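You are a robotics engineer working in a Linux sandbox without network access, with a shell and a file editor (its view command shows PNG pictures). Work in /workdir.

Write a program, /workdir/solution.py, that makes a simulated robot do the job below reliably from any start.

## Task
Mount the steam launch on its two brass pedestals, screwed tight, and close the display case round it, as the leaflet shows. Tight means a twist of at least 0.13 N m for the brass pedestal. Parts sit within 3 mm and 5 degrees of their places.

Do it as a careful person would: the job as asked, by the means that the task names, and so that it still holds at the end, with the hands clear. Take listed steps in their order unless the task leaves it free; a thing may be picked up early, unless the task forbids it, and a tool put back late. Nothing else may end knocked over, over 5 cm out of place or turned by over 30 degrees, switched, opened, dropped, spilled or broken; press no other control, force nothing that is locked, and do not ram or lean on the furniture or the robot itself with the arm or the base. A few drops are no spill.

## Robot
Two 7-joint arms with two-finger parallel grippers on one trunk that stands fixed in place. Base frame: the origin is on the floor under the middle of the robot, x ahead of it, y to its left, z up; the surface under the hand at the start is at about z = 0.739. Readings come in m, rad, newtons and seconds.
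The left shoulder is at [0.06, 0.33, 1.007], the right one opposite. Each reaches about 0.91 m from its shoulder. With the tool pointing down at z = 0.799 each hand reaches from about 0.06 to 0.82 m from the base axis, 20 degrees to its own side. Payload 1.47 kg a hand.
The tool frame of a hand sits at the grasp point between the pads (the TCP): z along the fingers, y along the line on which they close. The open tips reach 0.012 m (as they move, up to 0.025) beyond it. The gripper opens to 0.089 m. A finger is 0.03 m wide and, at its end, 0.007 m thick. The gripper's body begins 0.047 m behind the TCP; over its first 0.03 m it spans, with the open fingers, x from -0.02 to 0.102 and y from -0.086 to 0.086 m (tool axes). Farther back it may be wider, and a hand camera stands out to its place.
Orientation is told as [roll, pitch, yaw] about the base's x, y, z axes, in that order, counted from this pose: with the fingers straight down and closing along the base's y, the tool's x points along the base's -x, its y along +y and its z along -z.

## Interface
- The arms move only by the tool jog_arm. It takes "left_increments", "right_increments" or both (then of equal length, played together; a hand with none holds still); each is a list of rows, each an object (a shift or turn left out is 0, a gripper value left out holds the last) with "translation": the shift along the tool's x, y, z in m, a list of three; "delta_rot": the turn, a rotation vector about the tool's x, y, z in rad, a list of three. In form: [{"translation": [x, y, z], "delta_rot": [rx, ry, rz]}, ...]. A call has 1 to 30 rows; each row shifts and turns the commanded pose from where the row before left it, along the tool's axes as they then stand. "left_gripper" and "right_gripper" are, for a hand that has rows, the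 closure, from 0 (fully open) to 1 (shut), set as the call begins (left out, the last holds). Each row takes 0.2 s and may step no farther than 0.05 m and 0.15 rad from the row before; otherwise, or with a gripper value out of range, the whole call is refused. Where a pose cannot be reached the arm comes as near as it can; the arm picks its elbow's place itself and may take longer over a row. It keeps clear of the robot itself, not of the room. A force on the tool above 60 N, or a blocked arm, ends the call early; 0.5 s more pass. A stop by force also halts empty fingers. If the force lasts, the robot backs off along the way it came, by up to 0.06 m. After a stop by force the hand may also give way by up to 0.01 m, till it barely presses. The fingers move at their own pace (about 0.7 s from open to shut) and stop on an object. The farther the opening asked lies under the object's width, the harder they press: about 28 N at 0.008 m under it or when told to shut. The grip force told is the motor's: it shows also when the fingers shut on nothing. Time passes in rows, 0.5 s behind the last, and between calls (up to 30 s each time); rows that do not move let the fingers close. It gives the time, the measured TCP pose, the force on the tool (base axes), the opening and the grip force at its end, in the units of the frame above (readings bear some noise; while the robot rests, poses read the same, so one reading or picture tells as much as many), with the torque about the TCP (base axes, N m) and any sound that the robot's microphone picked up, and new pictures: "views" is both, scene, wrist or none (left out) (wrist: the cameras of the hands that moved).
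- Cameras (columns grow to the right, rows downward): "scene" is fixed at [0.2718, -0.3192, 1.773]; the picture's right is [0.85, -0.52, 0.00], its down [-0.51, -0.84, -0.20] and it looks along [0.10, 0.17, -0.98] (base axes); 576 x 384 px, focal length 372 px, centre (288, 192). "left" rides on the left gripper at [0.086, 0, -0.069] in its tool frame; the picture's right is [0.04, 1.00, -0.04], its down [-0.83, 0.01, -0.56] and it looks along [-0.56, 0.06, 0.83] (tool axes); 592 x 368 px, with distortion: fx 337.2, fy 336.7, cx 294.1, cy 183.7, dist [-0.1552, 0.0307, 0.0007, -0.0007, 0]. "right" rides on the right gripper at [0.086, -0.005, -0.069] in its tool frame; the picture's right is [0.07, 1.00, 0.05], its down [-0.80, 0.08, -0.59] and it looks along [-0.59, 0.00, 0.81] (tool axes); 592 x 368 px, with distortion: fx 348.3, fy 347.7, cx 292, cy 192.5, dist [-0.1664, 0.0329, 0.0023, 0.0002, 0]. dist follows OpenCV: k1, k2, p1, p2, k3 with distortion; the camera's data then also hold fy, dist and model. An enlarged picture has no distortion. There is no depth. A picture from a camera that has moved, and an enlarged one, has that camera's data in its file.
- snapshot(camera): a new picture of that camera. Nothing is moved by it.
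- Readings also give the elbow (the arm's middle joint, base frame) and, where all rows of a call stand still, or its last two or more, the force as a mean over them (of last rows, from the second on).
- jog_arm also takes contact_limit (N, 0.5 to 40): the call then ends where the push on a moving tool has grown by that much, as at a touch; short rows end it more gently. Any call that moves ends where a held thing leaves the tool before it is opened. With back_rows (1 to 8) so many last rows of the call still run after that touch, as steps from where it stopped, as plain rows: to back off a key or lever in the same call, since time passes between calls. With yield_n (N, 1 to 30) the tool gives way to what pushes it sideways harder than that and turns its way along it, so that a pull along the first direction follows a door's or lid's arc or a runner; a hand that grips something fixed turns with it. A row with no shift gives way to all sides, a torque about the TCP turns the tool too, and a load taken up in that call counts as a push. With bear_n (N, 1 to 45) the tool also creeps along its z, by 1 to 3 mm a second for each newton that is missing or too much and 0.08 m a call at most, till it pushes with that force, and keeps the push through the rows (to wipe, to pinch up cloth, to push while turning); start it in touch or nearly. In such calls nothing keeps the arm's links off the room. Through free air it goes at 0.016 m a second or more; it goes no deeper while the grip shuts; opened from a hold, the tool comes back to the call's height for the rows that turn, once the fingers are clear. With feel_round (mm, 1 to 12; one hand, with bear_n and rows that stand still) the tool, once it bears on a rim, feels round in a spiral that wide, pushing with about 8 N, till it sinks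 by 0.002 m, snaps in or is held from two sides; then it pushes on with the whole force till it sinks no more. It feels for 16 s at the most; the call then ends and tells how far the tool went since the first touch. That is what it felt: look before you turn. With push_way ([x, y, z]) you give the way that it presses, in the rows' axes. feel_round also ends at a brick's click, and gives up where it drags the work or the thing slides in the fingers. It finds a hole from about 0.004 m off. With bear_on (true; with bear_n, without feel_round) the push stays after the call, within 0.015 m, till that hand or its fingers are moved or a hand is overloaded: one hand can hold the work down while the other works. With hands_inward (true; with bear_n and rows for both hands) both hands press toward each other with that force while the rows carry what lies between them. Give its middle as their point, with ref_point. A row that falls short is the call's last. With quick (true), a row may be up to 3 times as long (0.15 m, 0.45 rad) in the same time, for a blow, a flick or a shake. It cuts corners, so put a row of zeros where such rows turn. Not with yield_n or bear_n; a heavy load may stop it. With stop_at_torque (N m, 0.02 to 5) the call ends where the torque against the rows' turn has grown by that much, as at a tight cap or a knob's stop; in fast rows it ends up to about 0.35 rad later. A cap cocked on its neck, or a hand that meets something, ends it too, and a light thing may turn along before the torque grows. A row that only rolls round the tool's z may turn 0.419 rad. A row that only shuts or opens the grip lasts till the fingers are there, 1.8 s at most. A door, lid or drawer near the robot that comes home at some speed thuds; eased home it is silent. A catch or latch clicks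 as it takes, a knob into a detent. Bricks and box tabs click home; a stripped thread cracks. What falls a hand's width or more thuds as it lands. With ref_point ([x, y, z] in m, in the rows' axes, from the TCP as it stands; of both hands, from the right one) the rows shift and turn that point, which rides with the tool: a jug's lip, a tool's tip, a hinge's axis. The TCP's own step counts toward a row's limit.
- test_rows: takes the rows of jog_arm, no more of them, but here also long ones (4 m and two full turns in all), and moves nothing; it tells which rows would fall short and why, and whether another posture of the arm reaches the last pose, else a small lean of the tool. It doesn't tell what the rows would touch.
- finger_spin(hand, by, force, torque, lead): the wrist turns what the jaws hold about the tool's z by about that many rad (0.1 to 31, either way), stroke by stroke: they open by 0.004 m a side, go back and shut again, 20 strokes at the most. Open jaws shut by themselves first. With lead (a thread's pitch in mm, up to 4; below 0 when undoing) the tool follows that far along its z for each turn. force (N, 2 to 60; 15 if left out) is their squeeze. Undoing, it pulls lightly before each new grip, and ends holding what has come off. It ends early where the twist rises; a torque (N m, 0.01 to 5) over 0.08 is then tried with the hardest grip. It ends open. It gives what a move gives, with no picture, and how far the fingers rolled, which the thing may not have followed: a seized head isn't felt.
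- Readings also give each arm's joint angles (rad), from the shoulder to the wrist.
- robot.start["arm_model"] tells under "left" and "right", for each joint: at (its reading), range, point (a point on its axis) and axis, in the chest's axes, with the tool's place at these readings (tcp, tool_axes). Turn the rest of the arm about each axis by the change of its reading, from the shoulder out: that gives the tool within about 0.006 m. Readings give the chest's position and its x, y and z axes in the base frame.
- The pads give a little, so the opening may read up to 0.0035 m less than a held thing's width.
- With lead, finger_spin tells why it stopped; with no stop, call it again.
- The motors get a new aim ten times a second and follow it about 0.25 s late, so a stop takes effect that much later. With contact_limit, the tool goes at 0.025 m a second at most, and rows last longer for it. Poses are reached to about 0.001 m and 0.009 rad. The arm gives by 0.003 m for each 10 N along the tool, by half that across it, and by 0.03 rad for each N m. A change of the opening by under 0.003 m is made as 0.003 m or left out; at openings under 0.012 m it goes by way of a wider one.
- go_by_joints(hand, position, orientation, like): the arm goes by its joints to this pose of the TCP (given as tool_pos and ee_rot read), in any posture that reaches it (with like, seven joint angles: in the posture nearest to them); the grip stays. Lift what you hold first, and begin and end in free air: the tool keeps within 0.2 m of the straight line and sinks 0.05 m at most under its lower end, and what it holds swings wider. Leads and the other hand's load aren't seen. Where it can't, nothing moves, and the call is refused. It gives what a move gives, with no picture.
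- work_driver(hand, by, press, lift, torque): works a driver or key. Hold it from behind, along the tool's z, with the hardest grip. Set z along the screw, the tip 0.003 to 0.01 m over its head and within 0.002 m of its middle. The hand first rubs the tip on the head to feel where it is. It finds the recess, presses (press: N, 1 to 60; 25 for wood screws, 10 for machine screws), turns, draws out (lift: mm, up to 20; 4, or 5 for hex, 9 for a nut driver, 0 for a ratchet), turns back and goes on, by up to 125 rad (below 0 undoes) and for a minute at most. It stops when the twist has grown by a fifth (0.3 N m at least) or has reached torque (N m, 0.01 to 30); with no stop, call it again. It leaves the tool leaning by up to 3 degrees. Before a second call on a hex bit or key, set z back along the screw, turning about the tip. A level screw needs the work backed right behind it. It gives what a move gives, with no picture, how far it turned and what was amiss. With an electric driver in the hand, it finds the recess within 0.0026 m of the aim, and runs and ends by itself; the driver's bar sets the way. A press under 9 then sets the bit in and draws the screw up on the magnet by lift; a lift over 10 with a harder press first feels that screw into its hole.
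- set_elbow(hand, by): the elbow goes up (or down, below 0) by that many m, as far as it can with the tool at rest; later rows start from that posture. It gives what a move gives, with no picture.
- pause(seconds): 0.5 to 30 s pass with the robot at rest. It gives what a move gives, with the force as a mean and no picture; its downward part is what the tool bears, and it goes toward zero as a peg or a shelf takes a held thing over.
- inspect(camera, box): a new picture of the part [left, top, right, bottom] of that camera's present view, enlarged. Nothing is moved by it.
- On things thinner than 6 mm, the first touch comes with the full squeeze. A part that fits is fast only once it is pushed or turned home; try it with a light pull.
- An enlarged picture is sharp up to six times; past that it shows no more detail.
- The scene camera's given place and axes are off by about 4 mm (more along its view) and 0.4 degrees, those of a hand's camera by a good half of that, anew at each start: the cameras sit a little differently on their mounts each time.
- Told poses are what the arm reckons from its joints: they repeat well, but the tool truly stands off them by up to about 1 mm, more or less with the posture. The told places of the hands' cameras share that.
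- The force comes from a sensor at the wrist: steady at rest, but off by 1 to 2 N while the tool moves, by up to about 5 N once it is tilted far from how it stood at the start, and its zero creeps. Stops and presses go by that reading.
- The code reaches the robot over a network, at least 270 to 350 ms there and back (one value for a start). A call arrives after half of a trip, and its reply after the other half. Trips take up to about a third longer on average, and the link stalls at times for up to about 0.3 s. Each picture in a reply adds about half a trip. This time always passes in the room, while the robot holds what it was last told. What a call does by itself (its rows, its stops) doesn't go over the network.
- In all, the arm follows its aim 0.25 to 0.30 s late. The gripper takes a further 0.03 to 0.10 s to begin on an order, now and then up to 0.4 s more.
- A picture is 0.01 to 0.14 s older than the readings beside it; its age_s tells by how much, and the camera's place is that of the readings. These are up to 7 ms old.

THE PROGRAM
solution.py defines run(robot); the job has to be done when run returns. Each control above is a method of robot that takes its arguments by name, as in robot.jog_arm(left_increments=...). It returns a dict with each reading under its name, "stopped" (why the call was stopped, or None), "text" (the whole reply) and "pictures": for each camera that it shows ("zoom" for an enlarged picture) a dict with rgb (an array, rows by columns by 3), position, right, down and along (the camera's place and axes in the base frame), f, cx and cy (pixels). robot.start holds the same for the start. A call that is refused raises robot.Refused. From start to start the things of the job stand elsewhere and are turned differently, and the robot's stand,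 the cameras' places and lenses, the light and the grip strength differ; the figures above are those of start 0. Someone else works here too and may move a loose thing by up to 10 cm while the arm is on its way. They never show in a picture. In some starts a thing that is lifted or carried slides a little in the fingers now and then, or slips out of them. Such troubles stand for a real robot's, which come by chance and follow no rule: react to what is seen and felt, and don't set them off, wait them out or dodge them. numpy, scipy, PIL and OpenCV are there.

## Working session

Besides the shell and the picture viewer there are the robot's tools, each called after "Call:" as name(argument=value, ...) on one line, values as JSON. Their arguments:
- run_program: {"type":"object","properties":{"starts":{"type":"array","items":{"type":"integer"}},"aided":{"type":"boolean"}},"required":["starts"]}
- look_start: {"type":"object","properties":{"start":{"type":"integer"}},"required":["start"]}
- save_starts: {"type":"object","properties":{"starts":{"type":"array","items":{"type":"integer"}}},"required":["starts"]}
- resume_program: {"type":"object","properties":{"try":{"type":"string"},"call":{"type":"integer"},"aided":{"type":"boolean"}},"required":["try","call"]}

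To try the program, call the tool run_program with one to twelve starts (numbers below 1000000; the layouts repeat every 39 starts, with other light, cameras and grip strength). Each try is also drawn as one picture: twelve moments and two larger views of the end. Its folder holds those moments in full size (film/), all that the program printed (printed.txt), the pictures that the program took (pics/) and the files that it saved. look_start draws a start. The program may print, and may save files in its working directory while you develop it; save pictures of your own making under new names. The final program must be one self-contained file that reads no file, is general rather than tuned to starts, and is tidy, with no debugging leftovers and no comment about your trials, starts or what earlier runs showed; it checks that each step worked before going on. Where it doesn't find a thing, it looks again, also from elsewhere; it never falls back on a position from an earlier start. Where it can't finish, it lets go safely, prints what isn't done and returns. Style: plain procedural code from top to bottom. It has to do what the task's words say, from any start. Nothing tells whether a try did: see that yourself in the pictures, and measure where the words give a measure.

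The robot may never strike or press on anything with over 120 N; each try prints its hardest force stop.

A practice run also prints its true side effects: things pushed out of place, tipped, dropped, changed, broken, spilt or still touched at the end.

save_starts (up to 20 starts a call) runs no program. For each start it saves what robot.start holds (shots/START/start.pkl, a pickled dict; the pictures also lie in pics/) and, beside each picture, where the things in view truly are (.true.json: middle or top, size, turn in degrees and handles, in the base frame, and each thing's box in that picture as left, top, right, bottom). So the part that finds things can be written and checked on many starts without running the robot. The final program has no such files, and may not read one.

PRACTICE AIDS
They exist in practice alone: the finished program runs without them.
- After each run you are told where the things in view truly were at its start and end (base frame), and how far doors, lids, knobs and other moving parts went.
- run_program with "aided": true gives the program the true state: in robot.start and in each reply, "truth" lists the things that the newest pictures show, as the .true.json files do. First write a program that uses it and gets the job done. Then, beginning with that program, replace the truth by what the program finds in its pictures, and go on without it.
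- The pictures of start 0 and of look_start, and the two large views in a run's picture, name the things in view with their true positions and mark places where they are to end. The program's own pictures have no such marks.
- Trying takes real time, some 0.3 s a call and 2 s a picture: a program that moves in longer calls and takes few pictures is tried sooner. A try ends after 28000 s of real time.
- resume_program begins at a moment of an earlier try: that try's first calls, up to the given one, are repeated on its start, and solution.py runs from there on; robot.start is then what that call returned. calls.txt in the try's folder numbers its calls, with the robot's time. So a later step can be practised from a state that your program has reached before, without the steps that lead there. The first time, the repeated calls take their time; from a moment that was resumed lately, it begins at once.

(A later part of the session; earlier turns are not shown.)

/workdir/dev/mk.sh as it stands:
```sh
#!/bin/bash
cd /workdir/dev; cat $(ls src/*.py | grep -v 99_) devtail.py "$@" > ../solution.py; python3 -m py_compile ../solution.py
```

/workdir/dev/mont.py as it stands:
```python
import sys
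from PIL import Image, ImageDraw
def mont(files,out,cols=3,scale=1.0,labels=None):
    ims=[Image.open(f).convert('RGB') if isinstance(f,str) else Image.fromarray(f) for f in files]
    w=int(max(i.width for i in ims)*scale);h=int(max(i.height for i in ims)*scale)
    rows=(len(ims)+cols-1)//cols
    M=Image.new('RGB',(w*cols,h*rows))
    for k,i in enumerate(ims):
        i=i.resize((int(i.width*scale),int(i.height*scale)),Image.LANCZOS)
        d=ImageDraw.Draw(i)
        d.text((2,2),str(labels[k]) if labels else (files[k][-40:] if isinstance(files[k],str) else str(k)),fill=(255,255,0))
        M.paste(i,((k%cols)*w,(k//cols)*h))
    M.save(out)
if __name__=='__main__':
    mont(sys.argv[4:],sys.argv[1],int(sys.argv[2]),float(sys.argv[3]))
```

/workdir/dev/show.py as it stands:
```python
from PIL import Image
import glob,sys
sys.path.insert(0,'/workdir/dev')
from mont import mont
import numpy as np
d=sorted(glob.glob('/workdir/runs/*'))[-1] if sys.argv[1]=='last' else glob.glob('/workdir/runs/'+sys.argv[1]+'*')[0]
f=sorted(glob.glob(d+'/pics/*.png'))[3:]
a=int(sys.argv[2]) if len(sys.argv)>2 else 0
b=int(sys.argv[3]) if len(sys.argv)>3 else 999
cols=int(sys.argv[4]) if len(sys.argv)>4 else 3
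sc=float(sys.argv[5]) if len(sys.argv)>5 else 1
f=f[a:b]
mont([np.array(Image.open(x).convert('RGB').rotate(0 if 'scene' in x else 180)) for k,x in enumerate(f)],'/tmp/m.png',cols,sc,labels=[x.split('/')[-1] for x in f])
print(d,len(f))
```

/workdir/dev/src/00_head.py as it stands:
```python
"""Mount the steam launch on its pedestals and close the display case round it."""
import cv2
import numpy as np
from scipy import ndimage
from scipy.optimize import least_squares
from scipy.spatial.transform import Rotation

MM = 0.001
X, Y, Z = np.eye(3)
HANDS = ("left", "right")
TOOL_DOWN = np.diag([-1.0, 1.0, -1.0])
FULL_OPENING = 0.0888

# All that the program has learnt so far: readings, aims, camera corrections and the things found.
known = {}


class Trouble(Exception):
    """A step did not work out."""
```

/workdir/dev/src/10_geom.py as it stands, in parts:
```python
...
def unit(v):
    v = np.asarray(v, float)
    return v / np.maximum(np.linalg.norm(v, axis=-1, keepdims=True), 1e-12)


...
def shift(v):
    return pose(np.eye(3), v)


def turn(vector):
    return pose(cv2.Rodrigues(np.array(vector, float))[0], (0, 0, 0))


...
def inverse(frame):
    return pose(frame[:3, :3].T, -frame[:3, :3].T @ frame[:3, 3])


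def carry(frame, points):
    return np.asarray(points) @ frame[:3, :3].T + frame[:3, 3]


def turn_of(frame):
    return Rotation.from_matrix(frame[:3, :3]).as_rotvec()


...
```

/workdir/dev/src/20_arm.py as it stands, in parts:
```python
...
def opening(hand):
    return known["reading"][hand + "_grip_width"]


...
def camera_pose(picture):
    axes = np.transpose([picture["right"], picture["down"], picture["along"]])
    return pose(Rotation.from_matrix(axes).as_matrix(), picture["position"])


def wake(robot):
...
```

Call:
run_program(starts=[0], aided=true)

```text
start 0: the program ran to its end; ended at 240 s after 144 calls; force stops 0; side effects: none; picture: runs/008_start0/film.png
truly, at the start (base frame, m): display case base middle [0.437, -0.066, 0.817], turned -80.0 degrees; model steam launch middle [0.271, 0.125, 0.789], turned 87.0 degrees; display case lid middle [0.392, -0.388, 0.766], turned 6.0 degrees; long pane middle [0.449, 0.261, 0.81], turned -3.0 degrees; short pane middle [0.511, 0.176, 0.81], turned -3.0 degrees; long pane middle [0.447, 0.227, 0.81], turned -3.0 degrees; short pane middle [0.509, 0.143, 0.81], turned -3.0 degrees; brass pedestal middle [0.466, 0.12, 0.763], turned 97.0 degrees; brass pedestal middle [0.308, -0.197, 0.763], turned 23.0 degrees; display case project board middle [0.412, -0.054, 0.755], turned -93.0 degrees; display case leaflet middle [0.766, -0.07, 0.872], turned -85.0 degrees
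truly, at the end (base frame, m): display case base middle [0.437, -0.066, 0.817], turned -80.0 degrees; model steam launch middle [0.271, 0.125, 0.789], turned 87.0 degrees; display case lid middle [0.392, -0.388, 0.766], turned 6.0 degrees; long pane middle [0.449, 0.261, 0.81], turned -3.0 degrees; short pane middle [0.511, 0.176, 0.81], turned -3.0 degrees; long pane middle [0.447, 0.227, 0.81], turned -3.0 degrees; short pane middle [0.509, 0.143, 0.81], turned -3.0 degrees; brass pedestal middle [0.466, 0.12, 0.763], turned 97.0 degrees; brass pedestal middle [0.308, -0.197, 0.763], turned 23.0 degrees; display case project board middle [0.412, -0.054, 0.755], turned -93.0 degrees
spare 0.284 q7 1.55 dq 0.007 [-0.3 -0.1  0.4] [ 3.  2. -2.]
spare 0.185 q7 -1.92 dq 0.147 [ 0.2 -0.1 -0. ] [ 0.8 -1.3  0.7]
spare 0.186 q7 2.38 dq 0.044 [ 0.4 -0.1  0.3] [-3.6 -0.3 -0.1]
spare 0.132 q7 1.10 dq 0.049 [ 0.4 -0.   0.2] [-0.4 -0.9  0.9]
spare 0.148 q7 -0.73 dq 0.105 [-0.3  0.2 -0.1] [3.3 2.1 1.7]
spare 0.277 q7 0.59 dq 0.010 [0.1 0.1 0.2] [ 4.6  2.3 -1.8]
spare 0.175 q7 0.76 dq 0.037 [ 0.1 -0.  -0.2] [ 4.6  2.3 -1.8]
spare 0.022 q7 -2.95 dq 0.068 [ 0.  -0.6 -0.1] [ 0.4 -0.4 -2.7]
spare 0.372 q7 0.46 dq 0.033 [-0.2  0.2 -0.4] [-1.4  2.8  5.6]
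spare 0.202 q7 -1.63 dq 0.021 [-0.   0.2  0. ] [-0.6 -0.3 -1.9]
spare 0.431 q7 0.60 dq 0.042 [0.1 0.  0.4] [ 1.8 -0.4  2.5]
spare 0.249 q7 0.10 dq 0.002 [-0.2  0.  -0.2] [3.4 1.8 1.8]
spare 0.205 q7 1.02 dq 0.007 [0.1 0.7 0.1] [3.4 2.5 1.5]
spare 0.056 q7 1.88 dq 0.038 [-0.2  0.2  0.1] [ 1.4  1.7 -1.6]
spare 0.207 q7 -2.24 dq 0.129 [-0.4  0.3 -0.2] [-1.6 -0.2  0.9]
spare 0.191 q7 0.91 dq 0.003 [ 0.4  0.1 -0.2] [-1.6 -4.2  1.1]
spare 0.210 q7 -1.63 dq 0.154 [ 0.   0.3 -0.5] [-0.6  1.6 -3.2]
spare 0.404 q7 -2.25 dq 0.007 [ 0.3  0.2 -0.1] [-0.2 -1.5 -1.9]
spare 0.210 q7 0.35 dq 0.023 [ 0.  -0.3  0.1] [0.4 0.5 1.4]
spare 0.230 q7 -0.36 dq 0.029 [-0.1 -0.2 -0.2] [-2.  -1.5 -1.3]
spare 0.450 q7 -1.64 dq 0.014 [ 0.2  0.2 -0.2] [-0.5 -1.6 -1.4]
spare 0.411 q7 1.60 dq 0.010 [ 0.2  0.1 -0.1] [-2.2  0.6  2.4]
spare 0.339 q7 1.65 dq 0.054 [ 0.1  0.4 -0. ] [-1.5  1.8 -5.4]
spare 0.347 q7 -1.41 dq 0.002 [-0.1 -0.   0. ] [ 0.4 -2.2  0.7]
spare 0.401 q7 3.07 dq 0.044 [-0.2 -0.1  0. ] [ 1.4 -2.3 -1.3]
spare 0.070 q7 -0.06 dq 0.030 [0.4 0.1 0.1] [-1.7 -2.4 -4.3]
REFUSED go_by_joints it found no way there; nothing moved
no swing [[ 1.3379  0.4794 -0.      1.6377 -0.2412  1.033  -1.3252]] [0.1195]
spare 0.055 q7 3.06 dq 0.061 [ 0.1 -0.3 -0.4] [0.8 4.2 3.2]
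spare 0.104 q7 1.19 dq 0.028 [-2.1  4.3 -8. ] [-23.9   9.7   9.1]
spare 0.289 q7 -2.81 dq 0.021 [ 0.3 -0.4 -0.2] [ 3.4  1.6 -1.9]
spare 0.269 q7 0.37 dq 0.026 [-0.1  0.   0.1] [1.7 0.4 6.9]
spare 0.219 q7 -1.23 dq 0.054 [-0.1  0.3 -0.6] [-0.9  2.8 -1.1]
spare 0.284 q7 1.55 dq 0.010 [-0.4  0.   0. ] [-2. -0.  4.]
spare 0.226 q7 0.81 dq 0.038 [ 0.2  0.3 -0.2] [ 0.1 -2.9  1.2]
spare 0.423 q7 2.08 dq 0.015 [ 0.3  0.3 -0.3] [1.5 2.4 0.1]
spare 0.301 q7 -2.00 dq 0.011 [ 0.1  0.  -0.3] [-1.1 -2.4  0.8]
```

```bash
cd /workdir; python3 dev/show.py last 15 30
```

```text
/workdir/runs/008_start0 15
```

View /tmp/m.png

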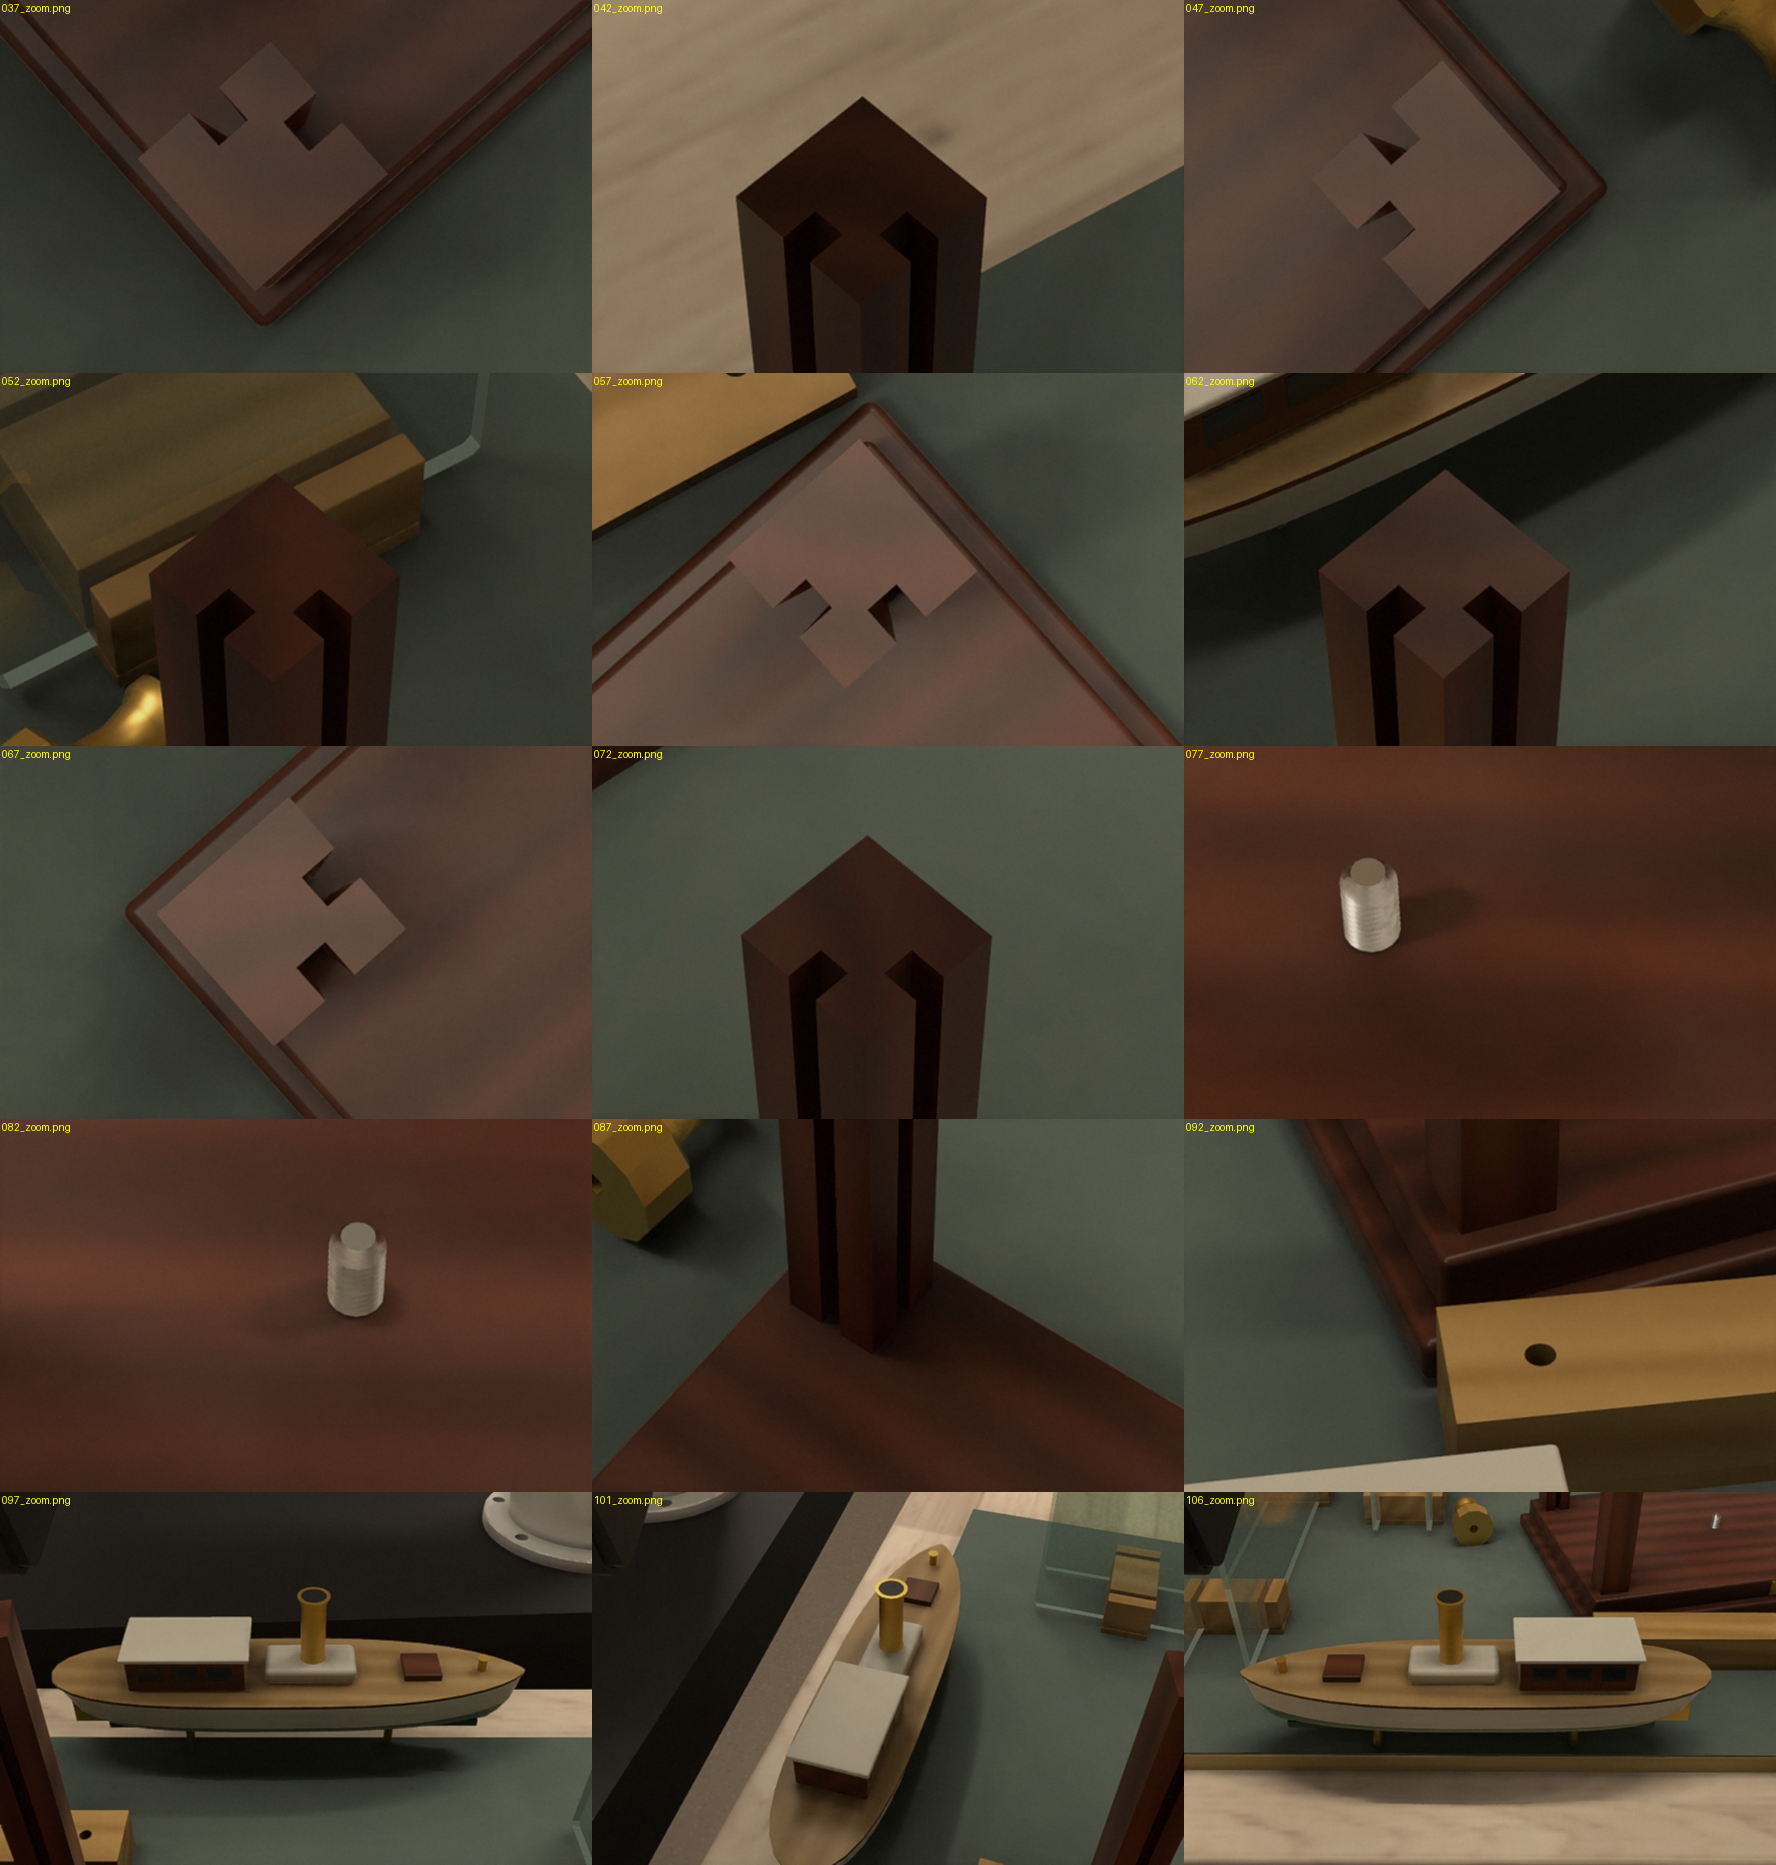

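```bash
cd /workdir; python3 - <<'E'
import pickle,sys
sys.path.insert(0,'dev')
from mont import mont
P,_,_=pickle.load(open('runs/008_start0/data.pkl','rb'))
print([(i,p['tag']) for i,p in enumerate(P)])
idx=[1,4,10,34,35,37,40,42,43,45,46,47]
mont([P[i]['rgb'] for i in idx],'/tmp/m.png',3,1,idx)
E
```

```text
[(0, 'base'), (1, 'basez'), (2, 'studs'), (3, 'base'), (4, 'basez'), (5, 'studs'), (6, 'base'), (7, 'basez'), (8, 'studs'), (9, 'base'), (10, 'basez'), (11, 'studs'), (12, 'base'), (13, 'basez'), (14, 'studs'), (15, 'post+1+1'), (16, 'post+1+1'), (17, 'post-1+1'), (18, 'post-1+1'), (19, 'post-1-1'), (20, 'post-1-1'), (21, 'post+1-1'), (22, 'post+1-1'), (23, 'stud'), (24, 'stud'), (25, 'foot'), (26, 'corner'), (27, 'launch'), (28, 'launch'), (29, 'launch'), (30, 'launch'), (31, 'launch'), (32, 'launch'), (33, 'launch'), (34, 'ped'), (35, 'ped'), (36, 'ped'), (37, 'panes'), (38, 'panes'), (39, 'panes'), (40, 'panes'), (41, 'panes'), (42, 'panes'), (43, 'lid'), (44, 'knob'), (45, 'lid'), (46, 'knob'), (47, 'lid'), (48, 'knob')]
```

View /tmp/m.png

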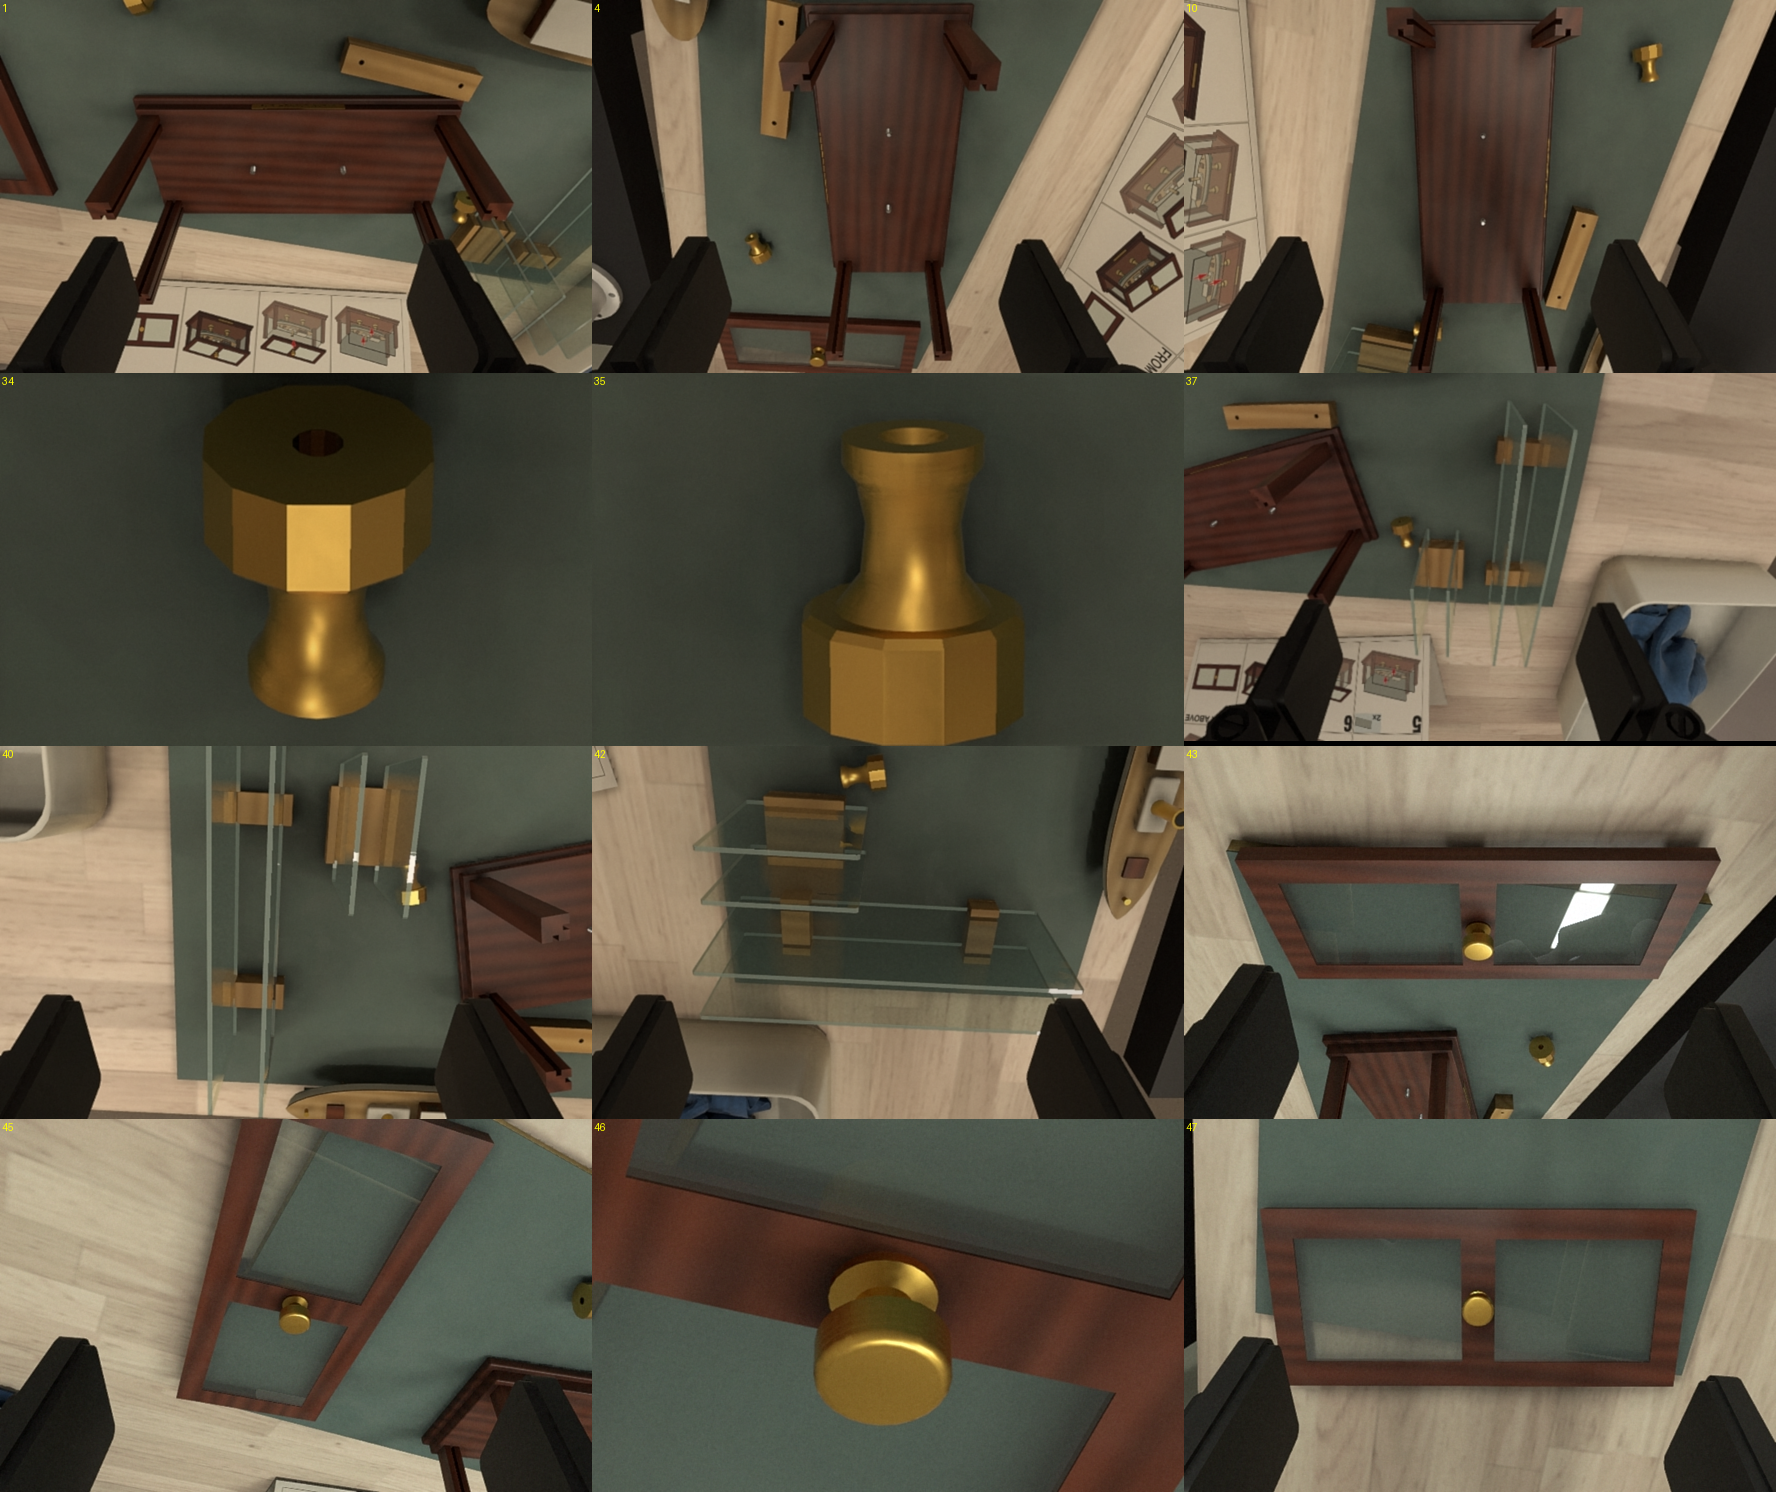

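```bash
cd /workdir/dev; sed -i 's/^from scipy.optimize import least_squares/from scipy.spatial import ConvexHull/' src/00_head.py
cat > src/30_solids.py <<'E'
# ---------------------------------------------------------------- shapes

def hull_planes(points):
    return np.unique(ConvexHull(np.reshape(points, (-1, 3))).equations.round(7), axis=0)


def loft(rings, paint, convex=True):
    """A solid through anticlockwise rings of points (mm): its edges, faces and convex pieces."""
    rings = np.array(rings, float) * MM
    ahead = np.roll(rings, -1, 1)
    areas = np.cross(ahead[1:] - rings[:-1], rings[1:] - ahead[:-1]) / 2
    sides = unit(areas)
    caps = [unit(np.cross(rings[i], ahead[i]).sum(0)) * np.ones_like(rings[:1]) for i in (0, -1)]
    faces = np.concatenate([-caps[0], sides, caps[1]])
    round_edges = np.stack([rings, ahead, faces[1:], faces[:-1]], 2).reshape(-1, 4, 3)
    up_edges = np.stack([rings[:-1], rings[1:], np.roll(sides, 1, 1), sides], 2).reshape(-1, 4, 3)
    pieces = [rings] if convex else [rings[i:i + 2] for i in range(len(rings) - 1)]
    return {"rings": rings, "edges": np.concatenate([round_edges, up_edges]), "paint": paint,
            "pieces": [hull_planes(piece) for piece in pieces]}


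def prism(outline, low, high, paint):
    outline = np.array(outline, float)
    if cv2.contourArea(outline.astype(np.float32), True) < 0:
        outline = outline[::-1]
    return loft([[(x, y, z) for x, y in outline] for z in (low, high)], paint)


def block(xs, ys, zs, paint):
    return prism([(xs[0], ys[0]), (xs[1], ys[0]), (xs[1], ys[1]), (xs[0], ys[1])], *zs, paint)


def slab(half_length, half_width, low, high, paint):
    return block((-half_length, half_length), (-half_width, half_width), (low, high), paint)


def turned(x, profile, paint, sides=24, convex=True):
    """A solid of revolution about an upright axis at x; the profile lists (radius, height)."""
    angles = (np.arange(sides) + 0.5) * 2 * np.pi / sides
    return loft([[(x + r * np.cos(a), r * np.sin(a), z) for a in angles] for r, z in profile], paint, convex)


def hidden(eye, points, pieces):
    """Which points lie behind or within one of the convex pieces, as seen from the eye."""
    out = np.zeros(len(points), bool)
    for planes in pieces:
        at_eye = planes[:, :3] @ eye + planes[:, 3] + 0.05 * MM
        slope = (points - eye) @ planes[:, :3].T
        share = -at_eye / np.where(slope == 0, 1e-12, slope)
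        enters = np.where(slope < 0, share, 0).max(1)
        leaves = np.where(slope >= 0, share, 1).min(1)
        out |= np.maximum(enters, 0) < np.minimum(leaves, 1)
    return out


def tip_length(width):
    """How far the finger tips reach beyond the TCP at this opening."""
    return np.sqrt(0.055 ** 2 - (width / 2 - 0.009) ** 2) - 0.0297


def finger_pieces(width):
    """The fingers, a little oversize, in the tool's frame."""
    gap, tip = width / 2 / MM - 1.5, tip_length(width) / MM + 2
    return [hull_planes(MM * np.array([(x, side * (gap + y), tip - z) for x in (-18, 18) for y, z in
                                       ((0, 0), (10, 0), (22, 25), (48, 55), (48, 80), (0, 80))]))
            for side in (-1, 1)]


E
cat > src/40_camera.py <<'E'
# ---------------------------------------------------------------- cameras

def as_view(picture, camera):
    view = {"rgb": picture["rgb"], "camera": camera, "told": camera_pose(picture),
            "focal": np.array([picture["f"], picture.get("fy", picture["f"])]),
            "centre": np.array([picture["cx"], picture["cy"]]) - 0.5, "dist": picture.get("dist")}
    if camera in HANDS:
        view.update(tool=view["told"] @ inverse(known["mount"][camera]), width=opening(camera))
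    return view


def eye_of(view):
    return view["told"] @ known["fix"].get(view["camera"], np.eye(4))


def through_lens(view, local):
    """Pixels of points that are given in the camera's frame."""
    flat = local[..., :2] / np.maximum(local[..., 2:], 0.01)
    if view["dist"] is not None:
        k1, k2, p1, p2 = view["dist"][:4]
        x, y = flat[..., 0], flat[..., 1]
        r2 = np.minimum(x * x + y * y, 4)
        radial = 1 + k1 * r2 + k2 * r2 * r2
        flat = np.stack([x * radial + 2 * p1 * x * y + p2 * (r2 + 2 * x * x),
                         y * radial + p1 * (r2 + 2 * y * y) + 2 * p2 * x * y], -1)
    return np.where(local[..., 2:] > 0.01, flat * view["focal"] + view["centre"], -1e4)


def project(view, points):
    return through_lens(view, carry(inverse(eye_of(view)), points))


def rays(view, pixels):
    flat = (np.reshape(pixels, (-1, 2)) - view["centre"]) / view["focal"]
    if view["dist"] is not None:
        flat = cv2.undistortPointsIter(flat[:, None], np.eye(3), np.array(view["dist"], float), None, None,
                                       (cv2.TERM_CRITERIA_COUNT, 30, 0))[:, 0]
    return unit(np.c_[flat, np.ones(len(flat))]) @ eye_of(view)[:3, :3].T


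def in_frame(view, pixels, margin=2):
    height, width = view["rgb"].shape[:2]
    return np.all((pixels >= margin) & (pixels <= np.array([width, height]) - 1 - margin), -1)


def sample(image, pixels):
    flat = np.reshape(pixels, (-1, pixels.shape[-2], 2)).astype(np.float32)
    parts = [cv2.remap(image, flat[i:i + 30000], None, cv2.INTER_LINEAR, borderMode=cv2.BORDER_REPLICATE)
             for i in range(0, len(flat), 30000)]
    return np.concatenate(parts).reshape(pixels.shape[:-1] + image.shape[2:])


def behind_fingers(view, points):
    if "tool" not in view:
        return np.zeros(len(points), bool)
    if "fingers" not in view:
        view["fingers"] = finger_pieces(view["width"])
    to_tool = inverse(view["tool"])
    return hidden(carry(to_tool, eye_of(view)[:3, 3]), carry(to_tool, points), view["fingers"])


E
cat > src/50_fit.py <<'E'
# ---------------------------------------------------------------- fitting shapes to edges

def place(frame, points):
    """Points of a shape, at the things' present size, in the base frame."""
    return carry(frame, np.asarray(points) * known["size"])


def behind(view, points, shape, frame):
    to_shape = inverse(frame)
    pieces = [piece for solid in shape if solid["paint"] != "glass" for piece in solid["pieces"]]
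    return hidden(carry(to_shape, eye_of(view)[:3, 3]) / known["size"], carry(to_shape, points) / known["size"], pieces)


def visible_edges(view, shape, frame, others):
    """Points, some pixels apart, on those edges of the shape that the view shows, and the edges' directions."""
    edges = np.concatenate([solid["edges"] for solid in shape])
    clear = np.concatenate([np.full(len(solid["edges"]), solid["paint"] == "glass") for solid in shape])
    eye = carry(inverse(frame), eye_of(view)[:3, 3]) / known["size"]
    sight = eye - edges[:, :2].mean(1)
    facing = np.einsum("nk,nfk->nf", sight, edges[:, 2:]) > 0
    sharp = np.sum(edges[:, 2] * edges[:, 3], 1) < 0.75
    shown = (facing[:, 0] != facing[:, 1]) | (facing[:, 0] & sharp) | clear
    spans = edges[:, 1] - edges[:, 0]
    lengths = view["focal"][0] * np.linalg.norm(np.cross(spans, unit(sight)), axis=1) / np.linalg.norm(sight, axis=1)
    ends = np.cumsum(lengths * shown)
    marks = np.arange(2.0, ends[-1], 5.0)
    which = np.searchsorted(ends, marks)
    shares = 1 - (ends[which] - marks) / lengths[which]
    points = edges[which, 0] + shares[:, None] * spans[which]
    keep = np.flatnonzero(in_frame(view, project(view, place(frame, points)), 4))
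    spots = place(frame, points[keep])
    covered = behind_fingers(view, spots)
    for other_shape, other_frame in [(shape, frame), *others]:
        covered |= behind(view, spots, other_shape, other_frame)
    keep = keep[~covered]
    return points[keep], unit(spans[which[keep]]), which[keep], shares[keep]


def edge_marks(view, shape, frame, others, reach):
    """For points on the shape's edges, the steps in colour that lie across them within reach (m)."""
    points, directions, which, shares = visible_edges(view, shape, frame, others)
    if len(points) < 3:
        return None
    spots = place(frame, points)
    pixels = project(view, spots)
    tangents = unit(project(view, place(frame, points + 0.2 * MM * directions)) - pixels)
    normals = tangents[:, ::-1] * (1, -1)
    grain = np.linalg.norm(spots - eye_of(view)[:3, 3], axis=1) / view["focal"][0]
    half = int(np.clip(reach / np.median(grain), 3, 70)) + 3
    offsets = np.arange(-half, half + 1.0)
    image = view["rgb"].astype(np.float32)
    across = pixels[:, None] + offsets[:, None] * normals[:, None]
    profile = np.mean([sample(image, across + k * tangents[:, None]) for k in (-2.4, -1.2, 0, 1.2, 2.4)], 0)
    slope = np.linalg.norm(ndimage.gaussian_filter1d(profile, 0.9, axis=1, order=1), axis=2)
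    strength = slope / (ndimage.gaussian_filter1d(profile.mean(2), 2, axis=1) + 40)
    left, middle, right = slope[:, :-2], slope[:, 1:-1], slope[:, 2:]
    peaks = (middle > left) & (middle >= right)
    finer = np.where(peaks, 0.5 * (left - right) / np.minimum(left - 2 * middle + right, -1e-6), 0)
    weights = peaks * np.clip((strength[:, 1:-1] - 0.012) / 0.06, 0, 1)
    best = np.argsort(-weights, 1)[:, :8]
    return {"view": view, "points": points, "pixels": pixels, "normals": normals, "grain": grain,
            "which": which, "shares": shares,
            "at": np.take_along_axis(offsets[1:-1] + finer, best, 1), "weights": np.take_along_axis(weights, best, 1)}


def pull_of_edges(marks, offsets, blur):
    """Where the near steps in colour pull each point (pixels), and how surely."""
    width = np.maximum(blur / marks["grain"], 0.7)[:, None]
    near = marks["weights"] * np.exp(-0.5 * ((marks["at"] - offsets[:, None]) / width) ** 2)
    total = near.sum(1)
    return (near * marks["at"]).sum(1) / np.maximum(total, 1e-9), total / (total + 0.25)


E
cat > shapes0.py <<'E'
import numpy as np
BD=dict(lx=144,ly=66.3,lz=7,ux=140,uy=62.4,uz=16,px=126.9,py=49.1,ph=7.9,gw=1.75,gd=4,top=132.7,sx=34.5,sr=2.4,st=23.5,sc=1.0)
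def base_shape(d):
    globals().update(d)
    h,g,b=ph,gw,ph-gd
    o=[(h,h),(-h,h),(-h,g),(-b,g),(-b,-g),(-h,-g),(-h,-h),(-g,-h),(-g,-b),(g,-b),(g,-h),(h,-h)]
    s=[slab(lx,ly,0,lz,'mahogany'),slab(ux,uy,lz,uz,'mahogany')]
    s+=[prism([(i*(px+x),j*(py+y)) for x,y in o],uz,top,'mahogany') for i in(-1,1) for j in(-1,1)]
    s+=[turned(i*sx,[(sr,uz),(sr,st-sc),(sr-sc,st)],'steel',16) for i in(-1,1)]
    return s
E
cat > meas.py <<'E'
import sys,pickle,glob
sys.path.insert(0,'/workdir/dev')
from mont import mont
for f in sorted(glob.glob('/workdir/dev/src/*.py')):
    exec(compile(open(f).read(),f,'exec'))
np.set_printoptions(precision=3,suppress=True,linewidth=160)
exec(open('/workdir/dev/shapes0.py').read())
def load(path):
    P,start,LOG=pickle.load(open(path,'rb'))
    class R: pass
    R.start=start; wake(R); known['size']=1.0
    V=[]
    for p in P:
        v=as_view(p,p['hand']);v['width']=p['width'];v['tag']=p['tag'];v['joints']=p['joints'];V.append(v)
    return V,start,LOG
def small(p): return shift(p[:3])@turn(p[3:6])
def draw(v,shape,frame,others=(),k=1):
    im=cv2.resize(v['rgb'],None,fx=k,fy=k,interpolation=cv2.INTER_CUBIC)
    pts=visible_edges(v,shape,frame,others)[0]
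    for u in project(v,place(frame,pts)): 
        u=np.round((u+.5)*k-.5).astype(int); im[u[1],u[0]]=(0,255,255)
    return im
def bundle(builder,D,free,frame,V,blurs,fixsig=(.002,.004),viewsig=(.0003,.0005),posesig=(.01,.01,.01,.05,.05,.05),others=(),verbose=True):
    """offline: dims + pose + camera fix + per-view offsets"""
    hand=V[0]['camera'];D=dict(D)
    for v in V: v.setdefault('told0',v['told'].copy()); v.setdefault('dv',np.zeros(6))
    fix0=known['fix'][hand].copy();fp=np.zeros(6);pp=np.zeros(6);frame0=frame
    n=12+len(free)+6*len(V)
    for blur in blurs:
        shape=builder(D)
        M=[edge_marks(v,shape,frame,others,3*blur) for v in V]
        E0=np.concatenate([s['edges'] for s in shape])
        dE=[(np.concatenate([s['edges'] for s in builder({**D,k:D[k]+.01})])-E0)/.01 for k in free]
        dd=np.zeros(len(free))
        for it in range(6):
            H=np.zeros((n,n));g=np.zeros(n);st=[]
            for i,m in enumerate(M):
                if m is None: st.append((0,0));continue
                v=m['view'];w_,s_=m['which'],m['shares'][:,None]
                dP=np.array([e[w_,0]*(1-s_)+e[w_,1]*s_ for e in dE]).reshape(len(free),len(w_),3)
                def off(x):
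                    P=m['points']+np.tensordot(x[12:12+len(free)],dP,1)
                    eye=v['told0']@small(x[-6:])@fix0@small(x[6:12])
                    return np.sum((through_lens(v,carry(inverse(eye),place(frame0@small(x[:6]),P)))-m['pixels'])*m['normals'],1)
                x=np.r_[pp,fp,dd,v['dv']];o=off(x)
                J=np.array([(off(x+1e-6*e)-o)/1e-6 for e in np.eye(len(x))]).T
                t,w=pull_of_edges(m,o,blur)
                st.append((w.mean(),np.sqrt(np.sum(w*(t-o)**2)/max(w.sum(),1e-9))))
                w=w/np.maximum(blur/m['grain'],1.0)**2
                ix=np.r_[np.arange(12+len(free)),12+len(free)+6*i+np.arange(6)]
                H[np.ix_(ix,ix)]+=J.T@(J*w[:,None]);g[ix]+=J.T@(w*(t-o))
            sig=np.r_[posesig,np.repeat(fixsig,3),np.full(len(free),1.0),np.tile(np.repeat(viewsig,3),len(V))]
            x=np.r_[pp,fp,dd,np.concatenate([v['dv'] for v in V])]
            x=x+np.linalg.solve(H+np.diag(1/sig**2),g-x/sig**2)
            pp,fp,dd=x[:6],x[6:12],x[12:12+len(free)]
            for i,v in enumerate(V): v['dv']=x[12+len(free)+6*i:][:6]
        frame=frame0@small(pp);known['fix'][hand]=fix0@small(fp)
        for v in V: v['told']=v['told0']@small(v['dv'])
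        for k,e in zip(free,dd): D[k]+=e
    if verbose:
        print('frame',frame[:3,3]*1000,np.degrees(turn_of(frame)),'fix',known['fix'][hand][:3,3]*1000,np.degrees(turn_of(known['fix'][hand])))
        print({k:round(float(x),2) for k,x in D.items()})
    if verbose>1:
        for v,s in zip(V,st): print(v['tag'],np.round(s,2),v['dv']*1000)
    return D,frame
E
cat > m1.py <<'E'
exec(open('/workdir/dev/meas.py').read())
V,start,LOG=load('/workdir/runs/008_start0/data.pkl')
F=shift((.437,-.066,.751))@turn(Z*np.radians(-80))
D,F=bundle(base_shape,BD,[],F,V[:15],[.003,.002,.001],viewsig=(1e-5,1e-5))
D,F=bundle(base_shape,D,[k for k in BD],F,V[:27],[.001,.0007,.0005,.0003,.0002,.00015],verbose=2)
pickle.dump((D,F,known['fix']),open('/tmp/b.pkl','wb'))
idx=[1,4,16,20,23,26]
mont([draw(V[i],base_shape(D),F) for i in idx],'/tmp/m.png',3,1,idx)
E
time python3 m1.py
```

```text
frame [437.422 -66.593 753.24 ] [  0.107  -0.293 -80.003] fix [-1.69   2.734 -5.193] [ 0.58  -0.16  -0.165]
{'lx': 144.0, 'ly': 66.3, 'lz': 7.0, 'ux': 140.0, 'uy': 62.4, 'uz': 16.0, 'px': 126.9, 'py': 49.1, 'ph': 7.9, 'gw': 1.75, 'gd': 4.0, 'top': 132.7, 'sx': 34.5, 'sr': 2.4, 'st': 23.5, 'sc': 1.0}
frame [437.062 -66.514 753.212] [  0.072  -0.144 -80.001] fix [-1.732  0.632 -4.308] [ 0.233 -0.171 -0.154]
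{'lx': 143.91, 'ly': 66.31, 'lz': 6.23, 'ux': 138.59, 'uy': 60.59, 'uz': 18.6, 'px': 126.99, 'py': 49.3, 'ph': 7.61, 'gw': 1.66, 'gd': 3.79, 'top': 130.71, 'sx': 38.12, 'sr': 2.29, 'st': 21.15, 'sc': -0.03}
base [0.66 0.44] [-0.075 -0.075  0.236  0.015 -0.008 -0.201]
basez [0.67 0.42] [-0.034 -0.185  0.384  0.139  0.104 -0.314]
studs [0.72 0.41] [-0.085  0.336  0.758  0.899  0.017 -0.023]
base [0.68 0.45] [-0.041 -0.037 -0.065 -0.303  0.154  0.043]
basez [0.67 0.42] [-0.072 -0.103 -0.11  -0.226  0.186 -0.017]
studs [0.62 0.5 ] [ 0.121  0.036 -0.345 -0.037  0.017  0.106]
base [0.66 0.48] [ 0.024  0.126  0.009  0.147  0.03  -0.2  ]
basez [0.7  0.46] [-0.03   0.16   0.03   0.097  0.076 -0.588]
studs [0.71 0.37] [ 0.188  0.     0.326  0.116 -0.169 -0.119]
base [0.65 0.49] [ 0.171  0.069 -0.006  0.107  0.256 -0.318]
basez [0.7  0.45] [ 0.177  0.169 -0.024 -0.183  0.292 -0.093]
studs [0.69 0.39] [ 0.041  0.061 -0.493 -0.044  0.089 -0.109]
base [0.64 0.53] [ 0.093  0.128 -0.119 -0.325 -0.018 -0.011]
basez [0.67 0.48] [ 0.096  0.137 -0.359 -0.313  0.025 -0.028]
studs [0.69 0.4 ] [-0.     0.149 -0.528 -0.118  0.147  0.531]
post+1+1 [0.73 0.47] [-0.019  0.028  0.005  0.456 -0.203  0.84 ]
post+1+1 [0.77 0.25] [-0.13   0.102 -0.17  -0.091  0.014  0.051]
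post-1+1 [0.78 0.3 ] [-0.029 -0.148 -0.099  0.878 -0.943 -0.201]
post-1+1 [0.75 0.26] [-0.212 -0.022 -0.036  0.003 -0.137  0.009]
post-1-1 [0.76 0.37] [-0.026 -0.002  0.203 -0.788 -0.283  0.381]
post-1-1 [0.8  0.19] [-0.114  0.077  0.203 -0.009 -0.06  -0.014]
post+1-1 [0.76 0.25] [-0.045 -0.194 -0.118 -0.83   0.643 -0.151]
post+1-1 [0.72 0.27] [-0.321 -0.105 -0.102  0.038 -0.044  0.077]
stud [0.3  1.27] [0.002 0.004 0.017 0.002 0.    0.001]
stud [0.18 1.38] [ 0.395 -0.26   0.009  0.122  0.182 -0.002]
foot [0.77 0.29] [-0.024 -0.239  0.335  0.112 -0.055  0.293]
corner [0.51 0.44] [-0.053 -0.262  0.079  0.039 -0.314  0.058]
real	0m6.470s
user	0m6.453s
sys	0m0.132s
```

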